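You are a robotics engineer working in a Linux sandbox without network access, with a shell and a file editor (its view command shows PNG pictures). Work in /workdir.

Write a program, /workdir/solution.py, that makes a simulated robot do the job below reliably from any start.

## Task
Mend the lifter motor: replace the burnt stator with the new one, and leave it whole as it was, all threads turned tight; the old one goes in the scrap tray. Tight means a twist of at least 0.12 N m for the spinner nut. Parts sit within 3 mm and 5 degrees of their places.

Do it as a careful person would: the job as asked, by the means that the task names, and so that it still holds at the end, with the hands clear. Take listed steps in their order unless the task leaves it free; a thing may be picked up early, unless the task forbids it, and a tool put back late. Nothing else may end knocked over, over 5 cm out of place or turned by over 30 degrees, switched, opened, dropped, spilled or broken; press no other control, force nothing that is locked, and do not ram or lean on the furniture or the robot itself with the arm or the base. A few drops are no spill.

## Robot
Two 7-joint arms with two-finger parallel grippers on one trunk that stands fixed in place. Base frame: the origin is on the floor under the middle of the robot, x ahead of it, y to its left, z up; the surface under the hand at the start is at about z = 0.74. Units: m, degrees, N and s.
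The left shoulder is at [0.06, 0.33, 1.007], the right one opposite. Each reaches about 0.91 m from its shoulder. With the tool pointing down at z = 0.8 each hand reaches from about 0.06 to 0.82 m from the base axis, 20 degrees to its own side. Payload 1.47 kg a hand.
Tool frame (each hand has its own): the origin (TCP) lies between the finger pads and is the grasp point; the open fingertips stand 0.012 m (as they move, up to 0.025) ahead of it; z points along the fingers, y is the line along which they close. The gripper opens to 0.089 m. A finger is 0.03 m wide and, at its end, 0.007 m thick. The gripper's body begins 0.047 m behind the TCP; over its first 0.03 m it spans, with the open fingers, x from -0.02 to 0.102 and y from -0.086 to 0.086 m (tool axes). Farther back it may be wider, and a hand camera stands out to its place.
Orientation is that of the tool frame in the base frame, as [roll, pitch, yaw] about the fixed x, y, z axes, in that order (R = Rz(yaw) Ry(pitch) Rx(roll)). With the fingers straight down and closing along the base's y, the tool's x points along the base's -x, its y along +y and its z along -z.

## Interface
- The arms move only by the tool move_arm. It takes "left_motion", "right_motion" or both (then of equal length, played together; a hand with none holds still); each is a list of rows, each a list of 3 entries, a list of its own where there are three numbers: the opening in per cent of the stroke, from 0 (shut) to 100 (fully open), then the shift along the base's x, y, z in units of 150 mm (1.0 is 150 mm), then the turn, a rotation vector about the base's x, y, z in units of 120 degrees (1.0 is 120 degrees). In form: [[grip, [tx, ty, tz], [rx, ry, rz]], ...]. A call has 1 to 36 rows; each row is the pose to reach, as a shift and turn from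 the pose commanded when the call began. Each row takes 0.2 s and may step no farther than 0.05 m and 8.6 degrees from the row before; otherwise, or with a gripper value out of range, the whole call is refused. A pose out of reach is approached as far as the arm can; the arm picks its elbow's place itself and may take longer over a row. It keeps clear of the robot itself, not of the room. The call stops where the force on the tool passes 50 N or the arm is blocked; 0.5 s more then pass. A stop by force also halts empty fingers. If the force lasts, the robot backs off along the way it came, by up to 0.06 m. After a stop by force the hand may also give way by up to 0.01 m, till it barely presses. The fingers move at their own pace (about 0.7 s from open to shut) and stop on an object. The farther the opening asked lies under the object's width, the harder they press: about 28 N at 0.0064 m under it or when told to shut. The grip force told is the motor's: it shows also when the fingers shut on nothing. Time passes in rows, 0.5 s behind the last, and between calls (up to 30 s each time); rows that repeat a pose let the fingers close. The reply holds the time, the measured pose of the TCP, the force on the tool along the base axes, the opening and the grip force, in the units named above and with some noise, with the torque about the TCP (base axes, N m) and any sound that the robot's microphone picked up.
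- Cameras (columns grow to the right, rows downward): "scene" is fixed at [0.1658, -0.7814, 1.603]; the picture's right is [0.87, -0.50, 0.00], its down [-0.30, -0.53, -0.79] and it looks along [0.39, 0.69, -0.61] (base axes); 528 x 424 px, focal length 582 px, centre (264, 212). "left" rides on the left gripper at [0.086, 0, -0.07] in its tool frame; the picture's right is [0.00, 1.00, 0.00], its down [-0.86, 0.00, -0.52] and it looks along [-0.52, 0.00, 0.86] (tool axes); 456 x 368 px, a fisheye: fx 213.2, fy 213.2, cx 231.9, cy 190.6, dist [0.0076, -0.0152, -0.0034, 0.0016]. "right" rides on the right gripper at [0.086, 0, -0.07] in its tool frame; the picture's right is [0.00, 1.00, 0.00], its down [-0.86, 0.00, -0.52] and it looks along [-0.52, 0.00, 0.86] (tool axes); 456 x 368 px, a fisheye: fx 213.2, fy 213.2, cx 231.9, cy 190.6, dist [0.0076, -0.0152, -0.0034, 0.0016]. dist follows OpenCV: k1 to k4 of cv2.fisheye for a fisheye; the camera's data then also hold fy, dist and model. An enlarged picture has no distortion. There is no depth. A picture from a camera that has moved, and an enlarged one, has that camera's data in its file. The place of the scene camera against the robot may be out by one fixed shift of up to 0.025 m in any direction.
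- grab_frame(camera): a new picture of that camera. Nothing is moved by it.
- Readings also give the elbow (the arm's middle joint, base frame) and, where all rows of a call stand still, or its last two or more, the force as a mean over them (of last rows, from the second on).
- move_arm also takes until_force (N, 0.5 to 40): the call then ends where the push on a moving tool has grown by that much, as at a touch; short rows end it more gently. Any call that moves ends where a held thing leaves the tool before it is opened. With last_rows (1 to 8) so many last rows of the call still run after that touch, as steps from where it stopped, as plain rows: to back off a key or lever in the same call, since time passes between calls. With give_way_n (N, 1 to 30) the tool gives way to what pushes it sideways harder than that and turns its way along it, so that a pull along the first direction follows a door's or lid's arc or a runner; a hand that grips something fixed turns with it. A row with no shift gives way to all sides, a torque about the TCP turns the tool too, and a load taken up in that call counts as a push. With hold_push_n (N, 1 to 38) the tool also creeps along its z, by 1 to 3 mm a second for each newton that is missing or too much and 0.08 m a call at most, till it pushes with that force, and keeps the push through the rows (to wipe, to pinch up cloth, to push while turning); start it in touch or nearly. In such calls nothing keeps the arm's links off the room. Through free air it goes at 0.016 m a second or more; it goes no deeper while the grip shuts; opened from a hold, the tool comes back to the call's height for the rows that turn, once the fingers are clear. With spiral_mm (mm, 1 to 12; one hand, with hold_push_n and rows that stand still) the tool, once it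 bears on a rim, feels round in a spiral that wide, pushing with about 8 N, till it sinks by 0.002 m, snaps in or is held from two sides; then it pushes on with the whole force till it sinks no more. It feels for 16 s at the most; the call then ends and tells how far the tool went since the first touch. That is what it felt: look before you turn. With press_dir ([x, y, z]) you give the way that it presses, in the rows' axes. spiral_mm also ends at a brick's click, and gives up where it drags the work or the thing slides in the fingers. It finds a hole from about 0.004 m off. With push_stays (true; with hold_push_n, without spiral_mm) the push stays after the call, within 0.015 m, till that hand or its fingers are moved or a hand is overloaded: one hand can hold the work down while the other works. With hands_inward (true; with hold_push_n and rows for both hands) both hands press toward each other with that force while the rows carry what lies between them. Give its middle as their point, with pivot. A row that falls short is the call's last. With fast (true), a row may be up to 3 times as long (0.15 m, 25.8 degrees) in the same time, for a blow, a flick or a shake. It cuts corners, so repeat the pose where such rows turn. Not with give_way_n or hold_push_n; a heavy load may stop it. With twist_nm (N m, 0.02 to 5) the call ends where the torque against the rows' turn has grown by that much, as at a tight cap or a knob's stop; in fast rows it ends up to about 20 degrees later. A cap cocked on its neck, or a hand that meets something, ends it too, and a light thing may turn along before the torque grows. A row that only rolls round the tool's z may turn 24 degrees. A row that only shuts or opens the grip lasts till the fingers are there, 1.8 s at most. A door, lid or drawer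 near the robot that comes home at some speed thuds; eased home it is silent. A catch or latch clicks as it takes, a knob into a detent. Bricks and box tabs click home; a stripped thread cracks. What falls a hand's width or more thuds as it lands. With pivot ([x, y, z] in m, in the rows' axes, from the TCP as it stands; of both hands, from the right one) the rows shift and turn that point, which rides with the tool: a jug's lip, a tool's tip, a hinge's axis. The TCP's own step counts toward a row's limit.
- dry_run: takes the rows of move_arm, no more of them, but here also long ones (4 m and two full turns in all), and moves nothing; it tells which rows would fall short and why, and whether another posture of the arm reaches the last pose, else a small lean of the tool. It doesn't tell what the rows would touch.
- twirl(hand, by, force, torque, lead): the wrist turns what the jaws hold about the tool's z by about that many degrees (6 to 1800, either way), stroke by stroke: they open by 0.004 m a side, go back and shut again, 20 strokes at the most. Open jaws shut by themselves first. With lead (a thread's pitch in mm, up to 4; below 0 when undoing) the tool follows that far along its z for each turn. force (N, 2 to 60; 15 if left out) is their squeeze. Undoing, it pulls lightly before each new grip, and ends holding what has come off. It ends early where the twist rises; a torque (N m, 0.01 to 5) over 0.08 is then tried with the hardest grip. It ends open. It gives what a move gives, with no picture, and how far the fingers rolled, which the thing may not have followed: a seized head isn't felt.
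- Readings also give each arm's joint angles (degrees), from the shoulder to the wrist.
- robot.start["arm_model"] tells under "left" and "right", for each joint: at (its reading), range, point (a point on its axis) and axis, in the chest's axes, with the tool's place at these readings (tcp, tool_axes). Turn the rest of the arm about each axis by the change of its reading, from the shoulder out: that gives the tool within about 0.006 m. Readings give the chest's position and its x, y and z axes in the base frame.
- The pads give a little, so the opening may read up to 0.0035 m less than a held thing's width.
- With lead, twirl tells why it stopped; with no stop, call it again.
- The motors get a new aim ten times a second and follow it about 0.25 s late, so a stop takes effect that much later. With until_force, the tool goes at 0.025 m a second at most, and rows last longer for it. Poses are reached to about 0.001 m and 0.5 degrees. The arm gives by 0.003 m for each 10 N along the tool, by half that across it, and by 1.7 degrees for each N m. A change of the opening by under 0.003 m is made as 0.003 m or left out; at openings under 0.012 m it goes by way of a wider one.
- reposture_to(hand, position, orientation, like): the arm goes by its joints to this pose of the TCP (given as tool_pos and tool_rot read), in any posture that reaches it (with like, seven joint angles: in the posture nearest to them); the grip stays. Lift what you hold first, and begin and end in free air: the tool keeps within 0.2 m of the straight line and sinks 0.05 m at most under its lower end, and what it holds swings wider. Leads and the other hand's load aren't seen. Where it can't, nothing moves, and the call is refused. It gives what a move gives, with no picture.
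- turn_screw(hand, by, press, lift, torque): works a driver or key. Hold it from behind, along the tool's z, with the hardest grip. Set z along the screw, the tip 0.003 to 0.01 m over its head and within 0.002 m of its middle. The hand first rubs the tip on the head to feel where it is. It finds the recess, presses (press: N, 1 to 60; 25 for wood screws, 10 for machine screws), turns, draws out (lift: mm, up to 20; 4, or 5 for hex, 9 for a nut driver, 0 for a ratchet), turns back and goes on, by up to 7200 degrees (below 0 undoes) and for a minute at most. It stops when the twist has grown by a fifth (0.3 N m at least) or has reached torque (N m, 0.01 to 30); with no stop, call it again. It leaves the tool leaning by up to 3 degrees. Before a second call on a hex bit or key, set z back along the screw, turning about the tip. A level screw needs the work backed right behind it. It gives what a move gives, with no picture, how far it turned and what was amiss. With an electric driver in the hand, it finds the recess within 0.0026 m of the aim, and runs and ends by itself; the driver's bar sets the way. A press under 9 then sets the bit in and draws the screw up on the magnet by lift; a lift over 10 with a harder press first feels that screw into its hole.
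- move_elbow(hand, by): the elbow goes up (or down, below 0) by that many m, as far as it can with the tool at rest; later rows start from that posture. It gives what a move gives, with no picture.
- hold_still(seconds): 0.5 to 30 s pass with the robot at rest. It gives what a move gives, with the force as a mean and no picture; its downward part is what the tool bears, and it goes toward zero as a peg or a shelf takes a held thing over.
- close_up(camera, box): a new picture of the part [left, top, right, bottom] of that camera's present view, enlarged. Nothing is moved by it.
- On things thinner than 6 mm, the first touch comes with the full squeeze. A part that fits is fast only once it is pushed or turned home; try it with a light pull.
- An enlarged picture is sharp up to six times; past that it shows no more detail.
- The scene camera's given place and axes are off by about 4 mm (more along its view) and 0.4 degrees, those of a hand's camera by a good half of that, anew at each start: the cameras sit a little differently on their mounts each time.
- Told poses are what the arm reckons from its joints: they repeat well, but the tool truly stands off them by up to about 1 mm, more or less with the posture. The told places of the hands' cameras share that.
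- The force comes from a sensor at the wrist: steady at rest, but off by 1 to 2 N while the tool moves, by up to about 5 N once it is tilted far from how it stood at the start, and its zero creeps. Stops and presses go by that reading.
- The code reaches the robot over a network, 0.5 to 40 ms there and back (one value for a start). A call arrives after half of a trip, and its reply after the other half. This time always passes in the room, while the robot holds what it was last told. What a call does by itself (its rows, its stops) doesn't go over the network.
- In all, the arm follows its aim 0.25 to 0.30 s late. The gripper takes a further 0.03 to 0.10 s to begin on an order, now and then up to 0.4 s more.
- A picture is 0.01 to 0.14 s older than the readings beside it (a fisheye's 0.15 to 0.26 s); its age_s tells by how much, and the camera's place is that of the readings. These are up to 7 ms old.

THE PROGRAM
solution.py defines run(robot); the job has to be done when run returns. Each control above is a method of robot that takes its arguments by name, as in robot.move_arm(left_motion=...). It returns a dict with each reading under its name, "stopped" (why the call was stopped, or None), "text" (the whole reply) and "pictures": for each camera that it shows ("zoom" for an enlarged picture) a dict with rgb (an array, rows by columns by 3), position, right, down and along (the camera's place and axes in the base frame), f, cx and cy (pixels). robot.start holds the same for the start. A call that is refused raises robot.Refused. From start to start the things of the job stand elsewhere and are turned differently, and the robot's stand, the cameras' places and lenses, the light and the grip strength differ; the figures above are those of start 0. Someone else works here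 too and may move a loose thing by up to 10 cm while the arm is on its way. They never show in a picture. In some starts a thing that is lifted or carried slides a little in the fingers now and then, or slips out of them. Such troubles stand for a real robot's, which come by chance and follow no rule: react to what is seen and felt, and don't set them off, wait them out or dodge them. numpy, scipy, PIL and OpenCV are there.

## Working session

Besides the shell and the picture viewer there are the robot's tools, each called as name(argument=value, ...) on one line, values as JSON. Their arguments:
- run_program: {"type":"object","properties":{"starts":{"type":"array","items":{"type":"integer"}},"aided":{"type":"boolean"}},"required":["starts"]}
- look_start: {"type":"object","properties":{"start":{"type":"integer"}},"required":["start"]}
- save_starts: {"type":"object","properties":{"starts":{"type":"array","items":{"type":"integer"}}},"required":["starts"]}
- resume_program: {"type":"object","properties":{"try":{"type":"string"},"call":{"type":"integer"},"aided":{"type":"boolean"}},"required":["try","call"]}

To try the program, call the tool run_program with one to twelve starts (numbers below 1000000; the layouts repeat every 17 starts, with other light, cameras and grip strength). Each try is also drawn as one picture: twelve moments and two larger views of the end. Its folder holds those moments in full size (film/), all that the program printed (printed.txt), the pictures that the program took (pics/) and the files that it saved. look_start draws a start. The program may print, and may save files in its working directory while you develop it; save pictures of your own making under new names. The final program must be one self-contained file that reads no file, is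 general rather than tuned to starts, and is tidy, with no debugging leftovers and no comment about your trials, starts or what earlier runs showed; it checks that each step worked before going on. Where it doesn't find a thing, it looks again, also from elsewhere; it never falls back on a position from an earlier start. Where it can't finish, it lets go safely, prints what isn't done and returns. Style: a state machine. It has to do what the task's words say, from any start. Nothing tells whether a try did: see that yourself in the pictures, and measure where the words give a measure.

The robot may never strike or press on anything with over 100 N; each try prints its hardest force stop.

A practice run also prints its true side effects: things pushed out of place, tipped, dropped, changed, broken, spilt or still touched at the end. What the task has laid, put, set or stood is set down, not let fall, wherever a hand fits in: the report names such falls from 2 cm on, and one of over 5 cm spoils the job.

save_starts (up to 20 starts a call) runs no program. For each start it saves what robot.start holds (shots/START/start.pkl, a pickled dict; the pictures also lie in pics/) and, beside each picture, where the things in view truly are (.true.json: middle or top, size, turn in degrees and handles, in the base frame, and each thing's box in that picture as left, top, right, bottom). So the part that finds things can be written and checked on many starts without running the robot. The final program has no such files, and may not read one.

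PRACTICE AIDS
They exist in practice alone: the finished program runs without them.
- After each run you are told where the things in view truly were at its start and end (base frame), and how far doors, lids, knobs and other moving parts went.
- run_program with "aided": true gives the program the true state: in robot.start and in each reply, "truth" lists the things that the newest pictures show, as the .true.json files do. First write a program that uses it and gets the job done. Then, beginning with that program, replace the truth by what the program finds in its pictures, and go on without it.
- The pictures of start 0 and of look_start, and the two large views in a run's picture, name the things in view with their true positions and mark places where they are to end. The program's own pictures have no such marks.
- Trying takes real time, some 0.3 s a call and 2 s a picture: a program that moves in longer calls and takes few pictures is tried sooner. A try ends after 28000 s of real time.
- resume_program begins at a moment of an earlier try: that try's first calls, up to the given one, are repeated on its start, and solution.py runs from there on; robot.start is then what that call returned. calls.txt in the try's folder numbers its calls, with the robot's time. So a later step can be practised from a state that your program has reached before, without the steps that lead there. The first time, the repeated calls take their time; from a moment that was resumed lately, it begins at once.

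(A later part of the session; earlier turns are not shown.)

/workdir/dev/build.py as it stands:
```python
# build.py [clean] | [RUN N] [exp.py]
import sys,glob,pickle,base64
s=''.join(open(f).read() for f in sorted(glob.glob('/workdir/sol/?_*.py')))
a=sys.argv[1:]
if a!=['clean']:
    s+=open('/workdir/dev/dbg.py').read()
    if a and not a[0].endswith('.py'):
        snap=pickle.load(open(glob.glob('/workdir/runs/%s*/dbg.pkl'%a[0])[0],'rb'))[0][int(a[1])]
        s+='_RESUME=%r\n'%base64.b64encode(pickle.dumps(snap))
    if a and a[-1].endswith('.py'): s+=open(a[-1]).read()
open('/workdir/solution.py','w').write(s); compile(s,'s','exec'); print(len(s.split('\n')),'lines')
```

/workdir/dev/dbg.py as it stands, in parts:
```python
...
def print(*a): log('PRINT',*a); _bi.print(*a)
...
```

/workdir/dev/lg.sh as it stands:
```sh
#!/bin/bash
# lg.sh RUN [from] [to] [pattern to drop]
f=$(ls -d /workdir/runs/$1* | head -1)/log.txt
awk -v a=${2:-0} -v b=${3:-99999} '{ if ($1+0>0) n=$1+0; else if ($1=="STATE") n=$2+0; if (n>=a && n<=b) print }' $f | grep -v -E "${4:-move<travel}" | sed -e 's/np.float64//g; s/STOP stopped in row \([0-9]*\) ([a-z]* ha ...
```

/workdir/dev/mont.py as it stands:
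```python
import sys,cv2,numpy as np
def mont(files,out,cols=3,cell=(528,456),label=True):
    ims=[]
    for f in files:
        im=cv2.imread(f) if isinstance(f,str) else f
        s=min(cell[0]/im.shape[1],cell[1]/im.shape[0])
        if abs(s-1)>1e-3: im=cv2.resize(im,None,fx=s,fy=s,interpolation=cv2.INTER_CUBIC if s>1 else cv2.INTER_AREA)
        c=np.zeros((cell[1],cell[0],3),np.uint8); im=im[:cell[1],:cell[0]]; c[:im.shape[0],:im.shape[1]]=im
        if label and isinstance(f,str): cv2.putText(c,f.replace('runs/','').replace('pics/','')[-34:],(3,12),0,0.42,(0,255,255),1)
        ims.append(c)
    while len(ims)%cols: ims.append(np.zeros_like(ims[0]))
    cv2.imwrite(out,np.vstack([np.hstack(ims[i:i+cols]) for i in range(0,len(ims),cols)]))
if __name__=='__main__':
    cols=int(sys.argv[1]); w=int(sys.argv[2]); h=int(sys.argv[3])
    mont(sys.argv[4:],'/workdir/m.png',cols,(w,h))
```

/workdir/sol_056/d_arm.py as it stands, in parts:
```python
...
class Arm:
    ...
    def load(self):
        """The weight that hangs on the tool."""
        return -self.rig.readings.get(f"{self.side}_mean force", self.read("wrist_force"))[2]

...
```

run_program(starts=[700,701,702,703,704,705,706,707,708,709,710,711])

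```text
start 700: the program ran to its end; ended at 815 s after 309 calls; force stops 0; side effects: none; picture: runs/057_start700/film.png
truly, at the start (base frame, m): new stator middle [0.682, -0.035, 0.761], turned -144.0 degrees; lifter propeller middle [0.69, 0.08, 0.808], turned -90.0 degrees; propeller washer middle [0.69, 0.08, 0.816], turned -90.0 degrees; motor bell middle [0.69, 0.08, 0.804], turned -90.0 degrees; spinner nut middle [0.69, 0.08, 0.832], turned -90.0 degrees; scrap tray top [0.773, -0.114, 0.758], turned 12.0 degrees; orange crew t-shirt middle [0.449, -0.5, 0.77], its own corners (two of the hem, then the upper outer ends) [[0.371, -0.479, 0.742], [0.437, -0.529, 0.745], [0.436, -0.586, 0.741], [0.393, -0.411, 0.741]], the middle of its top edge [0.547, -0.525, 0.749], 18% lying open; scrap tray middle [0.773, -0.114, 0.766], turned 12.0 degrees; motor boom middle [0.69, 0.146, 0.774], turned -90.0 degrees
truly, at the end (base frame, m): new stator middle [0.691, 0.08, 0.785], turned -148.0 degrees; lifter propeller middle [0.691, 0.08, 0.808], turned -88.0 degrees; propeller washer middle [0.691, 0.08, 0.816], turned -80.0 degrees; motor bell middle [0.69, 0.08, 0.804], turned -91.0 degrees; spinner nut middle [0.69, 0.08, 0.832], turned -125.0 degrees; burnt stator middle [0.774, -0.114, 0.765], turned -33.0 degrees; scrap tray top [0.774, -0.114, 0.758], turned 12.0 degrees; orange crew t-shirt middle [0.449, -0.5, 0.77], its own corners (two of the hem, then the upper outer ends) [[0.371, -0.479, 0.742], [0.437, -0.529, 0.745], [0.436, -0.586, 0.741], [0.393, -0.411, 0.741]], the middle of its top edge [0.547, -0.525, 0.749], 18% lying open; motor boom middle [0.69, 0.145, 0.774], turned -90.0 degrees; motor repair board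 middle [0.691, 0.08, 0.755], turned -90.0 degrees; video plug middle [0.503, 0.708, 0.746], turned 90.0 degrees
Setback while trying to pull off the bell: the right arm stopped in row 7 (right hand): the held thing left the tool; the commanded pose is now the measured one.
The motor is mended, and the burnt stator lies in the scrap tray.

start 701: the program ran to its end; ended at 809 s after 288 calls; force stops 0; side effects: none; picture: runs/057_start701/film.png
truly, at the start (base frame, m): new stator middle [0.72, -0.189, 0.756], turned 40.0 degrees; lifter propeller middle [0.64, 0.03, 0.808], turned -90.0 degrees; propeller washer middle [0.64, 0.03, 0.816], turned -90.0 degrees; motor bell middle [0.64, 0.03, 0.804], turned -90.0 degrees; spinner nut middle [0.64, 0.03, 0.832], turned -90.0 degrees; scrap tray top [0.735, -0.081, 0.758], turned -5.0 degrees; motor boom middle [0.64, 0.096, 0.774], turned -90.0 degrees; motor repair board middle [0.64, 0.03, 0.755], turned -90.0 degrees
truly, at the end (base frame, m): new stator middle [0.64, 0.03, 0.785], turned 149.0 degrees; lifter propeller middle [0.64, 0.03, 0.808], turned -89.0 degrees; propeller washer middle [0.64, 0.03, 0.816], turned -98.0 degrees; motor bell middle [0.64, 0.03, 0.804], turned -90.0 degrees; spinner nut middle [0.64, 0.03, 0.832], turned 14.0 degrees; burnt stator middle [0.736, -0.08, 0.765], turned -35.0 degrees; scrap tray top [0.735, -0.081, 0.758], turned -5.0 degrees; orange crew t-shirt middle [0.399, -0.55, 0.77], its own corners (two of the hem, then the upper outer ends) [[0.321, -0.529, 0.742], [0.387, -0.579, 0.745], [0.386, -0.636, 0.741], [0.343, -0.461, 0.741]], the middle of its top edge [0.497, -0.575, 0.749], 18% lying open; motor boom middle [0.64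, 0.096, 0.774], turned -90.0 degrees; video plug middle [0.453, 0.658, 0.746], turned 90.0 degrees; motor repair board middle [0.64, 0.03, 0.755], turned -90.0 degrees; scrap tray middle [0.735, -0.081, 0.766], turned -5.0 degrees
The motor is mended, and the burnt stator lies in the scrap tray.

start 702: the program ran to its end; ended at 947 s after 333 calls; force stops 0; side effects: none; picture: runs/057_start702/film.png
truly, at the start (base frame, m): new stator middle [0.776, 0.071, 0.761], turned 101.0 degrees; lifter propeller middle [0.69, 0.08, 0.808], turned -90.0 degrees; propeller washer middle [0.69, 0.08, 0.816], turned -90.0 degrees; motor bell middle [0.69, 0.08, 0.804], turned -90.0 degrees; spinner nut middle [0.69, 0.08, 0.832], turned -90.0 degrees; scrap tray top [0.727, -0.155, 0.753], turned -16.0 degrees; scrap tray middle [0.727, -0.156, 0.761], turned -16.0 degrees; orange crew t-shirt middle [0.449, -0.5, 0.77], its own corners (two of the hem, then the upper outer ends) [[0.371, -0.479, 0.742], [0.437, -0.529, 0.745], [0.436, -0.586, 0.741], [0.393, -0.411, 0.741]], the middle of its top edge [0.547, -0.525, 0.749], 18% lying open; motor boom middle [0.69, 0.146, 0.774], turned -90.0 degrees; motor repair board middle [0.69, 0.08, 0.755], turned -90.0 degrees
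truly, at the end (base frame, m): new stator middle [0.691, 0.081, 0.785], turned 91.0 degrees; lifter propeller middle [0.691, 0.081, 0.808], turned -90.0 degrees; propeller washer middle [0.691, 0.081, 0.816], turned 134.0 degrees; motor bell middle [0.691, 0.081, 0.804], turned -88.0 degrees; spinner nut middle [0.691, 0.081, 0.832], turned -16.0 degrees; burnt stator middle [0.728, -0.159, 0.759], turned -44.0 degrees; scrap tray top [0.728, -0.157, 0.753], turned -15.0 degrees; orange crew t-shirt middle [0.449, -0.5, 0.77], its own corners (two of the hem, then the upper outer ends) [[0.371, -0.479, 0.742], [0.437, -0.529, 0.745], [0.436, -0.586, 0.741], [0.393, -0.411, 0.741]], the middle of its top edge [0.547, -0.525, 0.749], 18% lying open; motor boom middle [0.69, 0.146, 0.774], turned -90.0 degrees; scrap tray middle [0.728, -0.159, 0.761], turned -15.0 degrees; video plug middle [0.503, 0.708, 0.746], turned 90.0 degrees; motor repair board middle [0.691, 0.08, 0.755], turned -90.0 degrees
Setback while trying to lift off the washer: the left arm stopped in row 6 (left hand): the held thing left the tool; the commanded pose is now the measured one.
Setback while trying to pull off the bell: the right arm stopped in row 5 (right hand): the held thing left the tool; the commanded pose is now the measured one.
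The motor is mended, and the burnt stator lies in the scrap tray.

start 703: the program ran to its end; ended at 875 s after 343 calls; force stops 0; side effects: none; picture: runs/057_start703/film.png
truly, at the start (base frame, m): new stator middle [0.723, 0.141, 0.761], turned 149.0 degrees; lifter propeller middle [0.64, 0.13, 0.808], turned -90.0 degrees; propeller washer middle [0.64, 0.13, 0.816], turned -90.0 degrees; motor bell middle [0.64, 0.13, 0.804], turned -90.0 degrees; spinner nut middle [0.64, 0.13, 0.832], turned -90.0 degrees; scrap tray top [0.67, -0.109, 0.753], turned 133.0 degrees; scrap tray middle [0.67, -0.11, 0.761], turned 133.0 degrees; motor boom middle [0.64, 0.196, 0.774], turned -90.0 degrees; motor repair board middle [0.64, 0.13, 0.755], turned -90.0 degrees; orange crew t-shirt middle [0.399, -0.45, 0.77], its own corners (two of the hem, then the upper outer ends) [[0.321, -0.429, 0.742], [0.387, -0.479, 0.745], [0.386, -0.536, 0.741], [0.343, -0.361, 0.741]], the middle of its top edge [0.497, -0.475, 0.749], 18% lying open
truly, at the end (base frame, m): new stator middle [0.641, 0.13, 0.785], turned 121.0 degrees; lifter propeller middle [0.641, 0.131, 0.808], turned -88.0 degrees; propeller washer middle [0.64, 0.13, 0.816], turned -82.0 degrees; motor bell middle [0.64, 0.13, 0.804], turned -89.0 degrees; spinner nut middle [0.64, 0.13, 0.832], turned -66.0 degrees; burnt stator middle [0.671, -0.112, 0.76], turned -78.0 degrees; scrap tray top [0.67, -0.111, 0.753], turned 132.0 degrees; orange crew t-shirt middle [0.399, -0.45, 0.77], its own corners (two of the hem, then the upper outer ends) [[0.321, -0.429, 0.742], [0.387, -0.479, 0.745], [0.386, -0.536, 0.741], [0.343, -0.361, 0.741]], the middle of its top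 edge [0.497, -0.475, 0.749], 18% lying open; motor boom middle [0.64, 0.196, 0.774], turned -90.0 degrees; motor repair board middle [0.641, 0.13, 0.755], turned -90.0 degrees; scrap tray middle [0.67, -0.112, 0.761], turned 132.0 degrees
The motor is mended, and the burnt stator lies in the scrap tray.

start 704: the program ran to its end; ended at 969 s after 327 calls; force stops 0; side effects: none; picture: runs/057_start704/film.png
truly, at the start (base frame, m): new stator middle [0.745, -0.095, 0.761], turned -43.0 degrees; lifter propeller middle [0.69, 0.08, 0.808], turned -90.0 degrees; propeller washer middle [0.69, 0.08, 0.816], turned -90.0 degrees; motor bell middle [0.69, 0.08, 0.804], turned -90.0 degrees; spinner nut middle [0.69, 0.08, 0.832], turned -90.0 degrees; scrap tray top [0.784, 0.05, 0.758], turned 30.0 degrees; motor boom middle [0.69, 0.146, 0.774], turned -90.0 degrees; motor repair board middle [0.69, 0.08, 0.755], turned -90.0 degrees
truly, at the end (base frame, m): new stator middle [0.69, 0.08, 0.785], turned -30.0 degrees; lifter propeller middle [0.691, 0.081, 0.808], turned -89.0 degrees; propeller washer middle [0.69, 0.08, 0.816], turned 173.0 degrees; motor bell middle [0.69, 0.081, 0.804], turned -89.0 degrees; spinner nut middle [0.69, 0.081, 0.832], turned -3.0 degrees; burnt stator middle [0.785, 0.05, 0.765], turned -119.0 degrees; scrap tray top [0.784, 0.05, 0.758], turned 30.0 degrees; orange crew t-shirt middle [0.449, -0.5, 0.77], its own corners (two of the hem, then the upper outer ends) [[0.371, -0.479, 0.742], [0.437, -0.529, 0.745], [0.436, -0.586, 0.741], [0.393, -0.411, 0.741]], the middle of its top edge [0.547, -0.525, 0.749], 18% lying open; motor boom middle [0.69, 0.146, 0.774], turned -90.0 degrees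; motor repair board middle [0.69, 0.08, 0.755], turned -90.0 degrees; video plug middle [0.503, 0.708, 0.746], turned 90.0 degrees
Setback while trying to lift off the washer: the left hand was stopped on its way down.
Setback while trying to fit the washer: the left arm stopped in row 5 (left hand): the held thing left the tool; the commanded pose is now the measured one.
The motor is mended, and the burnt stator lies in the scrap tray.

start 705: the program ran to its end; ended at 840 s after 321 calls; force stops 0; side effects: none; picture: runs/057_start705/film.png
truly, at the start (base frame, m): new stator middle [0.605, 0.034, 0.761], turned -66.0 degrees; lifter propeller middle [0.64, 0.18, 0.808], turned -90.0 degrees; propeller washer middle [0.64, 0.18, 0.816], turned -90.0 degrees; motor bell middle [0.64, 0.18, 0.804], turned -90.0 degrees; spinner nut middle [0.64, 0.18, 0.832], turned -90.0 degrees; scrap tray top [0.713, 0.096, 0.758], turned 170.0 degrees; motor boom middle [0.64, 0.245, 0.774], turned -90.0 degrees
truly, at the end (base frame, m): new stator middle [0.64, 0.181, 0.785], turned -90.0 degrees; lifter propeller middle [0.64, 0.181, 0.808], turned -90.0 degrees; motor bell middle [0.64, 0.18, 0.804], turned -90.0 degrees; spinner nut middle [0.64, 0.18, 0.832], turned -62.0 degrees; burnt stator middle [0.714, 0.096, 0.765], turned -175.0 degrees; scrap tray top [0.713, 0.096, 0.758], turned 170.0 degrees; orange crew t-shirt middle [0.398, -0.4, 0.77], its own corners (two of the hem, then the upper outer ends) [[0.321, -0.379, 0.742], [0.387, -0.429, 0.745], [0.386, -0.486, 0.741], [0.343, -0.311, 0.741]], the middle of its top edge [0.497, -0.425, 0.749], 18% lying open; motor boom middle [0.64, 0.246, 0.774], turned -90.0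 degrees; motor repair board middle [0.64, 0.18, 0.755], turned -90.0 degrees; scrap tray middle [0.713, 0.096, 0.766], turned 170.0 degrees
The motor is mended, and the burnt stator lies in the scrap tray.

start 706: the program ran to its end; ended at 820 s after 319 calls; force stops 0; side effects: none; picture: runs/057_start706/film.png
truly, at the start (base frame, m): new stator middle [0.689, -0.152, 0.747], turned 95.0 degrees; lifter propeller middle [0.64, 0.08, 0.808], turned -90.0 degrees; propeller washer middle [0.64, 0.08, 0.816], turned -90.0 degrees; motor bell middle [0.64, 0.08, 0.804], turned -90.0 degrees; spinner nut middle [0.64, 0.08, 0.832], turned -90.0 degrees; scrap tray top [0.728, 0.124, 0.758], turned 179.0 degrees; motor boom middle [0.64, 0.146, 0.774], turned -90.0 degrees; motor repair board middle [0.64, 0.08, 0.755], turned -90.0 degrees; scrap tray middle [0.728, 0.124, 0.766], turned 179.0 degrees
truly, at the end (base frame, m): new stator middle [0.641, 0.08, 0.785], turned -30.0 degrees; lifter propeller middle [0.641, 0.08, 0.808], turned -86.0 degrees; propeller washer middle [0.64, 0.08, 0.816], turned -96.0 degrees; motor bell middle [0.64, 0.081, 0.804], turned -90.0 degrees; spinner nut middle [0.64, 0.081, 0.832], turned -137.0 degrees; burnt stator middle [0.728, 0.123, 0.765], turned -166.0 degrees; scrap tray top [0.728, 0.124, 0.758], turned 179.0 degrees; orange crew t-shirt middle [0.399, -0.5, 0.77], its own corners (two of the hem, then the upper outer ends) [[0.321, -0.479, 0.742], [0.387, -0.529, 0.745], [0.386, -0.586, 0.741], [0.343, -0.411, 0.741]], the middle of its top edge [0.497, -0.525, 0.749], 18% lying open; motor boom middle [0.64, 0.146, 0.774], turned -90.0 degrees; motor repair board middle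 [0.641, 0.08, 0.755], turned -90.0 degrees; scrap tray middle [0.728, 0.124, 0.766], turned 179.0 degrees; video plug middle [0.453, 0.708, 0.746], turned 90.0 degrees
Setback while trying to fit the new stator: the right arm fell short of its goal.
The motor is mended, and the burnt stator lies in the scrap tray.

start 707: the program ran to its end; ended at 771 s after 290 calls; force stops 0; side effects: none; picture: runs/057_start707/film.png
truly, at the start (base frame, m): new stator middle [0.664, -0.051, 0.761], turned 103.0 degrees; lifter propeller middle [0.69, 0.08, 0.808], turned -90.0 degrees; motor bell middle [0.69, 0.08, 0.804], turned -90.0 degrees; spinner nut middle [0.69, 0.08, 0.832], turned -90.0 degrees; scrap tray top [0.781, 0.115, 0.758], turned -143.0 degrees; motor boom middle [0.69, 0.146, 0.774], turned -90.0 degrees; motor repair board middle [0.69, 0.08, 0.755], turned -90.0 degrees
truly, at the end (base frame, m): new stator middle [0.69, 0.08, 0.785], turned 120.0 degrees; lifter propeller middle [0.691, 0.08, 0.808], turned -90.0 degrees; propeller washer middle [0.69, 0.081, 0.816], turned -84.0 degrees; motor bell middle [0.69, 0.08, 0.804], turned -90.0 degrees; spinner nut middle [0.69, 0.08, 0.832], turned 1.0 degrees; burnt stator middle [0.782, 0.115, 0.765], turned -112.0 degrees; scrap tray top [0.782, 0.115, 0.758], turned -143.0 degrees; orange crew t-shirt middle [0.449, -0.5, 0.77], its own corners (two of the hem, then the upper outer ends) [[0.371, -0.479, 0.742], [0.437, -0.529, 0.745], [0.436, -0.586, 0.741], [0.393, -0.411, 0.741]], the middle of its top edge [0.547, -0.525, 0.749], 18% lying open; motor boom middle [0.69, 0.146, 0.774], turned -90.0 degrees; motor repair board middle [0.69, 0.08, 0.755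], turned -90.0 degrees; video plug middle [0.503, 0.708, 0.746], turned 90.0 degrees
The motor is mended, and the burnt stator lies in the scrap tray.

start 708: the program ran to its end; ended at 794 s after 295 calls; force stops 0; side effects: none; picture: runs/057_start708/film.png
truly, at the start (base frame, m): new stator middle [0.715, 0.163, 0.761], turned -23.0 degrees; lifter propeller middle [0.64, 0.18, 0.808], turned -90.0 degrees; propeller washer middle [0.64, 0.18, 0.816], turned -90.0 degrees; motor bell middle [0.64, 0.18, 0.804], turned -90.0 degrees; spinner nut middle [0.64, 0.18, 0.832], turned -90.0 degrees; scrap tray top [0.677, -0.037, 0.756], turned 179.0 degrees; motor boom middle [0.64, 0.246, 0.774], turned -90.0 degrees; motor repair board middle [0.64, 0.18, 0.755], turned -90.0 degrees; scrap tray middle [0.677, -0.04, 0.763], turned 179.0 degrees
truly, at the end (base frame, m): new stator middle [0.64, 0.18, 0.785], turned 1.0 degrees; lifter propeller middle [0.64, 0.18, 0.808], turned -90.0 degrees; propeller washer middle [0.64, 0.18, 0.816], turned -83.0 degrees; motor bell middle [0.64, 0.18, 0.804], turned -91.0 degrees; spinner nut middle [0.64, 0.18, 0.832], turned 20.0 degrees; burnt stator middle [0.677, -0.056, 0.757], turned 136.0 degrees; scrap tray top [0.677, -0.04, 0.755], turned 180.0 degrees; orange crew t-shirt middle [0.398, -0.4, 0.77], its own corners (two of the hem, then the upper outer ends) [[0.321, -0.379, 0.742], [0.387, -0.429, 0.745], [0.386, -0.486, 0.741], [0.343, -0.311, 0.741]], the middle of its top edge [0.497, -0.425, 0.749], 18% lying open; motor boom middle [0.64, 0.246, 0.774], turned -90.0 degrees; motor repair board middle [0.64, 0.18, 0.755], turned -90.0 degrees; scrap tray middle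 [0.677, -0.042, 0.762], turned 180.0 degrees
The motor is mended, and the burnt stator lies in the scrap tray.

start 709: the program ran to its end; ended at 833 s after 334 calls; force stops 0; side effects: none; picture: runs/057_start709/film.png
truly, at the start (base frame, m): new stator middle [0.737, 0.085, 0.761], turned 35.0 degrees; lifter propeller middle [0.64, 0.13, 0.808], turned -90.0 degrees; propeller washer middle [0.64, 0.13, 0.816], turned -90.0 degrees; motor bell middle [0.64, 0.13, 0.804], turned -90.0 degrees; spinner nut middle [0.64, 0.13, 0.832], turned -90.0 degrees; scrap tray top [0.644, -0.098, 0.754], turned -176.0 degrees; scrap tray middle [0.644, -0.1, 0.761], turned -176.0 degrees; motor boom middle [0.64, 0.195, 0.774], turned -90.0 degrees
truly, at the end (base frame, m): new stator middle [0.641, 0.131, 0.785], turned 61.0 degrees; lifter propeller middle [0.641, 0.13, 0.808], turned -90.0 degrees; propeller washer middle [0.641, 0.131, 0.816], turned -82.0 degrees; motor bell middle [0.64, 0.13, 0.804], turned 90.0 degrees; spinner nut middle [0.64, 0.13, 0.832], turned -85.0 degrees; burnt stator middle [0.645, -0.104, 0.759], turned 138.0 degrees; scrap tray top [0.644, -0.1, 0.753], turned -178.0 degrees; orange crew t-shirt middle [0.398, -0.45, 0.77], its own corners (two of the hem, then the upper outer ends) [[0.321, -0.429, 0.742], [0.387, -0.479, 0.745], [0.386, -0.536, 0.741], [0.343, -0.361, 0.741]], the middle of its top edge [0.497, -0.475, 0.749], 18% lying open; motor boom middle [0.64, 0.196, 0.774], turned -90.0 degrees; motor repair board middle [0.641, 0.13, 0.755], turned -90.0 degrees; scrap tray middle [0.644, -0.102, 0.761], turned -178.0 degrees
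Setback while trying to pull off the bell: the bell slipped out of the fingers.
The motor is mended, and the burnt stator lies in the scrap tray.

start 710: the program ran to its end; ended at 795 s after 294 calls; force stops 0; side effects: none; picture: runs/057_start710/film.png
truly, at the start (base frame, m): new stator middle [0.682, -0.142, 0.755], turned 50.0 degrees; lifter propeller middle [0.69, 0.08, 0.808], turned -90.0 degrees; propeller washer middle [0.69, 0.08, 0.816], turned -90.0 degrees; motor bell middle [0.69, 0.08, 0.804], turned -90.0 degrees; spinner nut middle [0.69, 0.08, 0.832], turned -90.0 degrees; scrap tray top [0.769, -0.013, 0.758], turned 41.0 degrees; motor boom middle [0.69, 0.145, 0.774], turned -90.0 degrees
truly, at the end (base frame, m): new stator middle [0.69, 0.08, 0.785], turned -180.0 degrees; lifter propeller middle [0.69, 0.08, 0.808], turned -90.0 degrees; propeller washer middle [0.691, 0.08, 0.816], turned -84.0 degrees; motor bell middle [0.69, 0.08, 0.804], turned -89.0 degrees; spinner nut middle [0.69, 0.08, 0.832], turned 27.0 degrees; burnt stator middle [0.769, -0.014, 0.765], turned -109.0 degrees; scrap tray top [0.769, -0.013, 0.758], turned 41.0 degrees; orange crew t-shirt middle [0.448, -0.5, 0.77], its own corners (two of the hem, then the upper outer ends) [[0.371, -0.479, 0.742], [0.437, -0.529, 0.745], [0.436, -0.586, 0.741], [0.393, -0.411, 0.741]], the middle of its top edge [0.547, -0.525, 0.749], 18% lying open; motor boom middle [0.69, 0.146, 0.774], turned -90.0 degrees; video plug middle [0.504, 0.708, 0.746], turned 90.0 degrees; motor repair board middle [0.69, 0.08, 0.755], turned -90.0 degrees
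The motor is mended, and the burnt stator lies in the scrap tray.

start 711: the program ran to its end; ended at 780 s after 288 calls; force stops 0; side effects: none; picture: runs/057_start711/film.png
truly, at the start (base frame, m): new stator middle [0.777, 0.205, 0.761], turned -26.0 degrees; lifter propeller middle [0.69, 0.18, 0.808], turned -90.0 degrees; propeller washer middle [0.69, 0.18, 0.816], turned -90.0 degrees; motor bell middle [0.69, 0.18, 0.804], turned -90.0 degrees; spinner nut middle [0.69, 0.18, 0.832], turned -90.0 degrees; scrap tray top [0.703, 0.013, 0.758], turned 84.0 degrees; scrap tray middle [0.703, 0.013, 0.766], turned 84.0 degrees; motor boom middle [0.69, 0.246, 0.774], turned -90.0 degrees; motor repair board middle [0.69, 0.18, 0.755], turned -90.0 degrees; orange crew t-shirt middle [0.448, -0.4, 0.77], its own corners (two of the hem, then the upper outer ends) [[0.371, -0.379, 0.742], [0.437, -0.429, 0.745], [0.436, -0.486, 0.741], [0.393, -0.311, 0.741]], the middle of its top edge [0.547, -0.425, 0.749], 18% lying open
truly, at the end (base frame, m): new stator middle [0.69, 0.181, 0.785], turned -30.0 degrees; lifter propeller middle [0.69, 0.181, 0.808], turned -88.0 degrees; motor bell middle [0.69, 0.181, 0.804], turned -91.0 degrees; spinner nut middle [0.69, 0.181, 0.832], turned -31.0 degrees; burnt stator middle [0.705, 0.014, 0.765], turned -81.0 degrees; scrap tray top [0.703, 0.013, 0.758], turned 84.0 degrees; orange crew t-shirt middle [0.448, -0.4, 0.77], its own corners (two of the hem, then the upper outer ends) [[0.371, -0.379, 0.742], [0.437, -0.429, 0.745], [0.436, -0.486, 0.741], [0.393, -0.311, 0.741]], the middle of its top edge [0.547, -0.425, 0.749], 18% lying open; motor boom middle [0.69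, 0.246, 0.774], turned -90.0 degrees; motor repair board middle [0.69, 0.18, 0.755], turned -90.0 degrees
The motor is mended, and the burnt stator lies in the scrap tray.
```

```bash
cd /workdir && python - <<'E'
import pickle,glob
import numpy as np
for d in sorted(glob.glob('runs/054_start6*')):
    S=pickle.load(open(d+'/dbg.pkl','rb'))[0]; s=S[max(S)]
    print(d[-3:],'ref %.1f now %.1f'%(s['py'],s['yaws']['propeller']),end=' | ')
E
echo; ls runs/057_start705/pics | tail -4; ls runs/057_start711/pics | tail -4; python dev/mont.py 4 320 320 $(ls runs/057_start705/pics/*.png | tail -3 | head -2) $(ls runs/057_start711/pics/*.png | tail -3 | head -2); python dev/build.py
```

```text
600 ref 88.6 now 88.7 | 601 ref 88.6 now 89.3 | 602 ref 88.4 now 88.5 | 603 ref 88.7 now 89.0 | 604 ref 88.6 now 90.8 | 605 ref 88.5 now 89.3 | 606 ref 88.5 now 88.5 | 607 ref 88.5 now 88.9 | 608 ref 88.6 now 88.3 | 609 ref 88.6 now 88.2 | 610 ref 85.7 now 85.2 | 611 ref 89.3 now 89.8 | 
350_zoom.json
350_zoom.png
352_zoom.json
352_zoom.png
317_zoom.json
317_zoom.png
319_zoom.json
319_zoom.png
1982 lines
```

View /workdir/m.png

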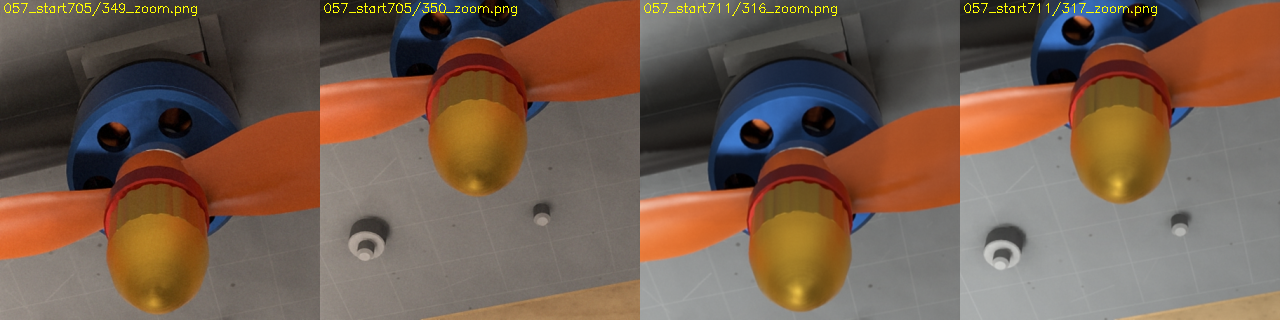

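run_program(starts=[704,706])

```text
start 704: the program ran to its end; ended at 835 s after 319 calls; force stops 0; side effects: none; picture: runs/058_start704/film.png
truly, at the start (base frame, m): new stator middle [0.745, -0.095, 0.761], turned -43.0 degrees; lifter propeller middle [0.69, 0.08, 0.808], turned -90.0 degrees; propeller washer middle [0.69, 0.08, 0.816], turned -90.0 degrees; motor bell middle [0.69, 0.08, 0.804], turned -90.0 degrees; spinner nut middle [0.69, 0.08, 0.832], turned -90.0 degrees; scrap tray top [0.784, 0.05, 0.758], turned 30.0 degrees; motor boom middle [0.69, 0.146, 0.774], turned -90.0 degrees; motor repair board middle [0.69, 0.08, 0.755], turned -90.0 degrees
truly, at the end (base frame, m): new stator middle [0.691, 0.08, 0.785], turned -31.0 degrees; lifter propeller middle [0.69, 0.081, 0.808], turned -89.0 degrees; propeller washer middle [0.691, 0.08, 0.816], turned -85.0 degrees; motor bell middle [0.691, 0.08, 0.804], turned -90.0 degrees; spinner nut middle [0.691, 0.08, 0.832], turned 5.0 degrees; burnt stator middle [0.785, 0.05, 0.765], turned -119.0 degrees; scrap tray top [0.784, 0.05, 0.758], turned 30.0 degrees; orange crew t-shirt middle [0.449, -0.5, 0.77], its own corners (two of the hem, then the upper outer ends) [[0.371, -0.479, 0.742], [0.437, -0.529, 0.745], [0.436, -0.586, 0.741], [0.393, -0.411, 0.741]], the middle of its top edge [0.547, -0.525, 0.749], 18% lying open; motor boom middle [0.69, 0.146, 0.774], turned -90.0 degrees; motor repair board middle [0.69, 0.08, 0.755], turned -90.0 degrees; video plug middle [0.503, 0.708, 0.746], turned 90.0 degrees
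The motor is mended, and the burnt stator lies in the scrap tray.

start 706: the program ran to its end; ended at 766 s after 280 calls; force stops 0; side effects: none; picture: runs/058_start706/film.png
truly, at the start (base frame, m): new stator middle [0.689, -0.152, 0.747], turned 95.0 degrees; lifter propeller middle [0.64, 0.08, 0.808], turned -90.0 degrees; propeller washer middle [0.64, 0.08, 0.816], turned -90.0 degrees; motor bell middle [0.64, 0.08, 0.804], turned -90.0 degrees; spinner nut middle [0.64, 0.08, 0.832], turned -90.0 degrees; scrap tray top [0.728, 0.124, 0.758], turned 179.0 degrees; motor boom middle [0.64, 0.146, 0.774], turned -90.0 degrees; motor repair board middle [0.64, 0.08, 0.755], turned -90.0 degrees; scrap tray middle [0.728, 0.124, 0.766], turned 179.0 degrees
truly, at the end (base frame, m): new stator middle [0.64, 0.079, 0.785], turned 30.0 degrees; lifter propeller middle [0.641, 0.08, 0.808], turned -89.0 degrees; propeller washer middle [0.64, 0.08, 0.816], turned -98.0 degrees; motor bell middle [0.64, 0.08, 0.804], turned -90.0 degrees; spinner nut middle [0.64, 0.08, 0.832], turned -132.0 degrees; burnt stator middle [0.729, 0.123, 0.765], turned -166.0 degrees; scrap tray top [0.728, 0.124, 0.758], turned 179.0 degrees; orange crew t-shirt middle [0.399, -0.5, 0.77], its own corners (two of the hem, then the upper outer ends) [[0.321, -0.479, 0.742], [0.387, -0.529, 0.745], [0.386, -0.586, 0.741], [0.343, -0.411, 0.741]], the middle of its top edge [0.497, -0.525, 0.749], 18% lying open; motor boom middle [0.64, 0.145, 0.774], turned -90.0 degrees; motor repair board middle [0.641, 0.08, 0.755], turned -90.0 degrees; scrap tray middle [0.728, 0.124, 0.766], turned 179.0 degrees; video plug middle [0.453, 0.708,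 0.746], turned 90.0 degrees
The motor is mended, and the burnt stator lies in the scrap tray.
```

```bash
cd /workdir && ls runs/054_start610/pics/*zoom.png | head -14 | xargs -n1 basename | tr '\n' ' '; echo; ls runs/057_start704/pics/*zoom.png | sed -n 22,44p | xargs -n1 basename | tr '\n' ' '; echo; sed -n 60,92p runs/057_start704/calls.txt | awk '{printf "%s:%s:%s ",$1,$2,substr($4,1,2)}'; cat runs/054_start610/pics/$(ls runs/054_start610/pics | grep zoom.json | head -1) | head -c 600
```

```text
004_zoom.png 008_zoom.png 010_zoom.png 011_zoom.png 013_zoom.png 017_zoom.png 021_zoom.png 023_zoom.png 024_zoom.png 028_zoom.png 029_zoom.png 033_zoom.png 034_zoom.png 038_zoom.png 
069_zoom.png 070_zoom.png 082_zoom.png 088_zoom.png 090_zoom.png 101_zoom.png 103_zoom.png 105_zoom.png 108_zoom.png 111_zoom.png 112_zoom.png 121_zoom.png 126_zoom.png 129_zoom.png 136_zoom.png 149_zoom.png 156_zoom.png 158_zoom.png 160_zoom.png 163_zoom.png 164_zoom.png 167_zoom.png 175_zoom.png 
60:327.4:tw 61:365.0:tw 62:366.4:mo 63:368.2:mo 64:370.1:mo 65:372.3:mo 66:376.9:mo 67:376.9:cl 68:380.9:mo 69:382.4:mo 70:384.2:mo 71:388.9:mo 72:389.0:cl 73:391.6:mo 74:391.6:cl 75:393.1:mo 76:397.0:mo 77:398.6:mo 78:400.3:mo 79:402.1:mo 80:404.3:mo 81:406.6:mo 82:408.0:mo 83:410.4:mo 84:410.4:cl 85:412.7:mo 86:412.7:cl 87:414.9:mo 88:414.9:cl 89:417.5:mo 90:420.3:mo 91:420.3:cl 92:423.5:mo {"position": [0.5443, 0.3594, 1.0906], "right": [-0.0019, -1.0, 0.0029], "down": [-0.961, 0.0026, 0.2764], "along": [-0.2764, -0.0022, -0.961], "f": 361.1, "cx": 227.5, "cy": 90.3, "age_s": 0.194}
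```

```bash
cd /workdir && P=runs/057_start704/pics; python dev/mont.py 5 256 256 runs/054_start610/pics/024_zoom.png $P/090_zoom.png $P/101_zoom.png $P/103_zoom.png $P/105_zoom.png; W=130 dev/lg.sh 058_start704 62 76 'FIT' | head -24
```

```text
 62 move<travel<hover L 21 [0.5683, 0.1282, 0.9834] [-179.9, -25.1, -21.6] J7 0.5 E1.30 F [-0.17, -0.35, -0.09] g 0.0888 
STATE 63 LIFT_OFF washer t 252.9
 PLAN washer (11.0, 'left', 'head', -15, 'lean', 0, 'off', 0, 'turn', 0.0)
 64 move<travel<reach L 8 [0.6902, 0.0801, 0.8739] [179.8, 0.0, -14.9] J7 4.3 E1.16 F [0.28, -0.1, 0.01] g 0.032 
 66 move<reach<take L 4 [0.6902, 0.0802, 0.874] [179.8, 0.0, -14.9] J7 4.3 E1.16 F [0.15, -0.14, -0.35] g 0.032 
 67 feel<reach<take L 18 [0.6898, 0.0798, 0.8388] [179.8, 0.0, -14.9] J7 4.2 E1.16 F [0.36, -0.14, -0.12] g 0.032 {'uf': 4} 
 68 grip<grasp<take L 4 [0.6897, 0.0798, 0.8388] [179.8, 0.0, -14.9] J7 4.2 E1.16 F [0.32, -0.17, -0.1] g 0.0211 
 69 feel<lift<take L 6 [0.69, 0.0797, 0.8467] [179.8, 0.0, -14.9] J7 4.3 E1.16 F [0.01, -0.45, 0.04] g 0.0211 {'uf': 8} 
 70 move<lift<take L 6 [0.6898, 0.0797, 0.8694] [179.8, 0.0, -14.9] J7 4.4 E1.16 F [0.04, 0.22, 0.07] g 0.0211 
 71 move<travel<set_down L 7 [0.6001, -0.0507, 0.8696] [180.0, -0.1, -29.7] J7 4.9 E1.18 F [0.09, -0.23, 0.01] g 0.0215 
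 72 feel<lower<set_down L 21 [0.6006, -0.05, 0.8018] [180.0, -0.1, -29.7] J7 3.9 E1.16 F [-0.16, -0.14, -0.05] g 0.0215 {'uf': 6} 
 HOLD washer True 0.75*/0.76 0.75*/0.76 shift [-0.1 0.3 -0. ] turn 0.0 
 74 feel<set_down<park L 25 [0.6005, -0.0498, 0.7795] [180.0, -0.1, -29.7] J7 3.9 E1.16 F [0.1, 0.0, 0.6] g 0.0215 {'uf': 3} TOUCH
 75 grip<release<set_down L 4 [0.6005, -0.0498, 0.7795] [180.0, -0.1, -29.7] J7 3.9 E1.16 F [0.13, 0.04, 0.28] g 0.0323 
 76 move<set_down<park L 6 [0.6002, -0.0502, 0.8697] [180.0, -0.2, -29.7] J7 4.3 E1.18 F [0.03, 0.19, 0.3] g 0.0323 
 state 76 REVIEW propeller t 281.1
```

View /workdir/m.png

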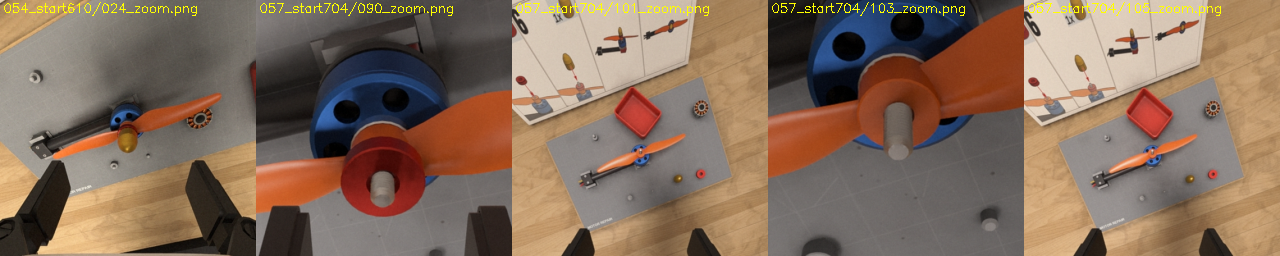

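```bash
cd /workdir && grep -n "def bearing" -A32 sol/b_vis.py && grep -n "bearing(" sol/*.py && grep -n "YAW_TOLERANCE" sol/*.py && diff -r sol sol_056 && echo same
```

```text
247:def bearing(view, colour, centre, radii, period):
248-    """The azimuth in which a colour runs out from centre."""
249-    angles = np.arange(360.0)
250-    rays = centre + np.linspace(*radii, 30)[:, None, None] * toward(angles)
251-    cover = view.shows(colour, rays).reshape(-1, period).mean(axis=0)
252-    offsets = wrap(angles[:period] - angles[:period, None], period)
253-    peak = np.argmax(np.exp(-(offsets / 6.0) ** 2) @ cover)
254-    weights = cover * (np.abs(offsets[peak]) < period / 12 + 5)
255-    return angles[peak] + weights @ offsets[peak] / (weights.sum() + 1e-9)
256-
257-
258-def teeth(view, pose):
259-    """A stator's pose, turned by the least angle that puts a tooth on its x axis."""
260-    angles = np.arange(0.0, 360.0, 2.0)
261-    shades = sample(view.rgb, view.project(pose(0.0125 * toward(angles) + 0.013 * UP))[None])[0, :, 0]
262-    phase = np.angle(shades @ np.exp(12j * np.radians(angles)), deg=True) / 12
263-    return pose @ Pose((0, 0, 0), turn(phase * UP))
sol/b_vis.py:247:def bearing(view, colour, centre, radii, period):
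sol/f_work.py:131:        tips = bearing(arm.look(middle, 0.24), PROPELLER.colour, middle, (0.07, 0.097), 180)
sol/g_job.py:28:YAW_TOLERANCE = 3.5
sol/g_job.py:66:            if part in mounted and fastener not in mounted and abs(self.skew(part)) > YAW_TOLERANCE:
same
```

```bash
cd /workdir && grep -n "def align" -B2 -A48 sol/g_job.py; grep -n "def measure_turn" -A30 sol/*.py
```

```text
298-        return self.hold.arm.pose.pos[2] - self.tool_for(seat).pos[2] < 0.004
299-
300:    def align(self, part):
301-        """Turn a part where it sits."""
302-        skew, plan = self.skew(part), self.choose(part, self.arms, ANY_STYLE)
303-        self.reach(part, plan)
304-        self.grasp(part, plan)
305-        self.bench.yaws[part] -= skew
306-        plan.arm.move(self.bench.seat(part) @ plan.grip)
307-        plan.arm.grip(part.width + FINGER_PLAY)
308-        self.measure_turn(part)
309-
310-    def measure_turn(self, part):
311-        """Measure how a part is turned on the motor, always from the same place."""
312-        self.measure(self.approach_motor(), part)
313-
314-    def snap(self, bell):
315-        """The bell would slip in a grip, so the fingertips push on it, astride its collar."""
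316-        bench = self.bench
317-        arm = self.nearest(bench.motor.pos)
318-        arm.opening = 0.023
319-        push = Pose(BELL_TOP * UP, tool_rot(arm.outward(bench.motor.pos))).raised(-fingertip(arm.opening))
320-        self.travel(arm, push + bench.seat(bell).pos + 0.04 * UP)
321-        push += self.measure(arm, bell).pos
322-        arm.move(push + 0.035 * UP)
323-        if not arm.feel(push + -0.012 * UP, 4, step=2.5 * MM) or arm.pose.pos[2] > push.pos[2] + 0.005:
324-            raise Trouble("the fingertips do not come down on it")
325-        for force in (26, 36):
326-            arm.press(force)
327-            if "snap" in self.rig.heard.rpartition("pop")[2]:
328-                return self.done.add(State.SNAP)
329-        raise Trouble("no snap is heard")
330-
331-    def tighten(self, nut):
332-        for _ in range(5):
333-            plan = self.choose(nut, self.arms, CENTRED)
334-            self.reach(nut, plan)
335-            reply = plan.arm.twirl(by=1080, force=30, lead=THREAD_PITCH / MM, torque=TIGHTENING_TORQUE)
336-            if "torque asked for" in (reply["stopped"] or ""):
337-                return self.done.add(State.TIGHTEN)
338-        raise Trouble("the twist does not rise")
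339-
340-    def inspect(self, nut):
341-        """See that the tight nut is down on the washer, and that the tray holds the burnt stator."""
342-        bench = self.bench
343-        self.measure(self.approach_motor(), nut)
344-        if bench.slackness > THREAD_LENGTH / 2:
345-            self.done.remove(State.TIGHTEN)
346-            self.unscrew(nut)
347-            raise Trouble("the nut stuck fast above its seat")
348-        tray = bench.loose.get(TRAY)
sol/g_job.py:310:    def measure_turn(self, part):
sol/g_job.py-311-        """Measure how a part is turned on the motor, always from the same place."""
sol/g_job.py-312-        self.measure(self.approach_motor(), part)
sol/g_job.py-313-
sol/g_job.py-314-    def snap(self, bell):
sol/g_job.py-315-        """The bell would slip in a grip, so the fingertips push on it, astride its collar."""
sol/g_job.py-316-        bench = self.bench
sol/g_job.py-317-        arm = self.nearest(bench.motor.pos)
sol/g_job.py-318-        arm.opening = 0.023
sol/g_job.py-319-        push = Pose(BELL_TOP * UP, tool_rot(arm.outward(bench.motor.pos))).raised(-fingertip(arm.opening))
sol/g_job.py-320-        self.travel(arm, push + bench.seat(bell).pos + 0.04 * UP)
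sol/g_job.py-321-        push += self.measure(arm, bell).pos
sol/g_job.py-322-        arm.move(push + 0.035 * UP)
sol/g_job.py-323-        if not arm.feel(push + -0.012 * UP, 4, step=2.5 * MM) or arm.pose.pos[2] > push.pos[2] + 0.005:
sol/g_job.py-324-            raise Trouble("the fingertips do not come down on it")
sol/g_job.py-325-        for force in (26, 36):
sol/g_job.py-326-            arm.press(force)
sol/g_job.py-327-            if "snap" in self.rig.heard.rpartition("pop")[2]:
sol/g_job.py-328-                return self.done.add(State.SNAP)
sol/g_job.py-329-        raise Trouble("no snap is heard")
sol/g_job.py-330-
sol/g_job.py-331-    def tighten(self, nut):
sol/g_job.py-332-        for _ in range(5):
sol/g_job.py-333-            plan = self.choose(nut, self.arms, CENTRED)
sol/g_job.py-334-            self.reach(nut, plan)
sol/g_job.py-335-            reply = plan.arm.twirl(by=1080, force=30, lead=THREAD_PITCH / MM, torque=TIGHTENING_TORQUE)
sol/g_job.py-336-            if "torque asked for" in (reply["stopped"] or ""):
sol/g_job.py-337-                return self.done.add(State.TIGHTEN)
sol/g_job.py-338-        raise Trouble("the twist does not rise")
sol/g_job.py-339-
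sol/g_job.py-340-    def inspect(self, nut):
```

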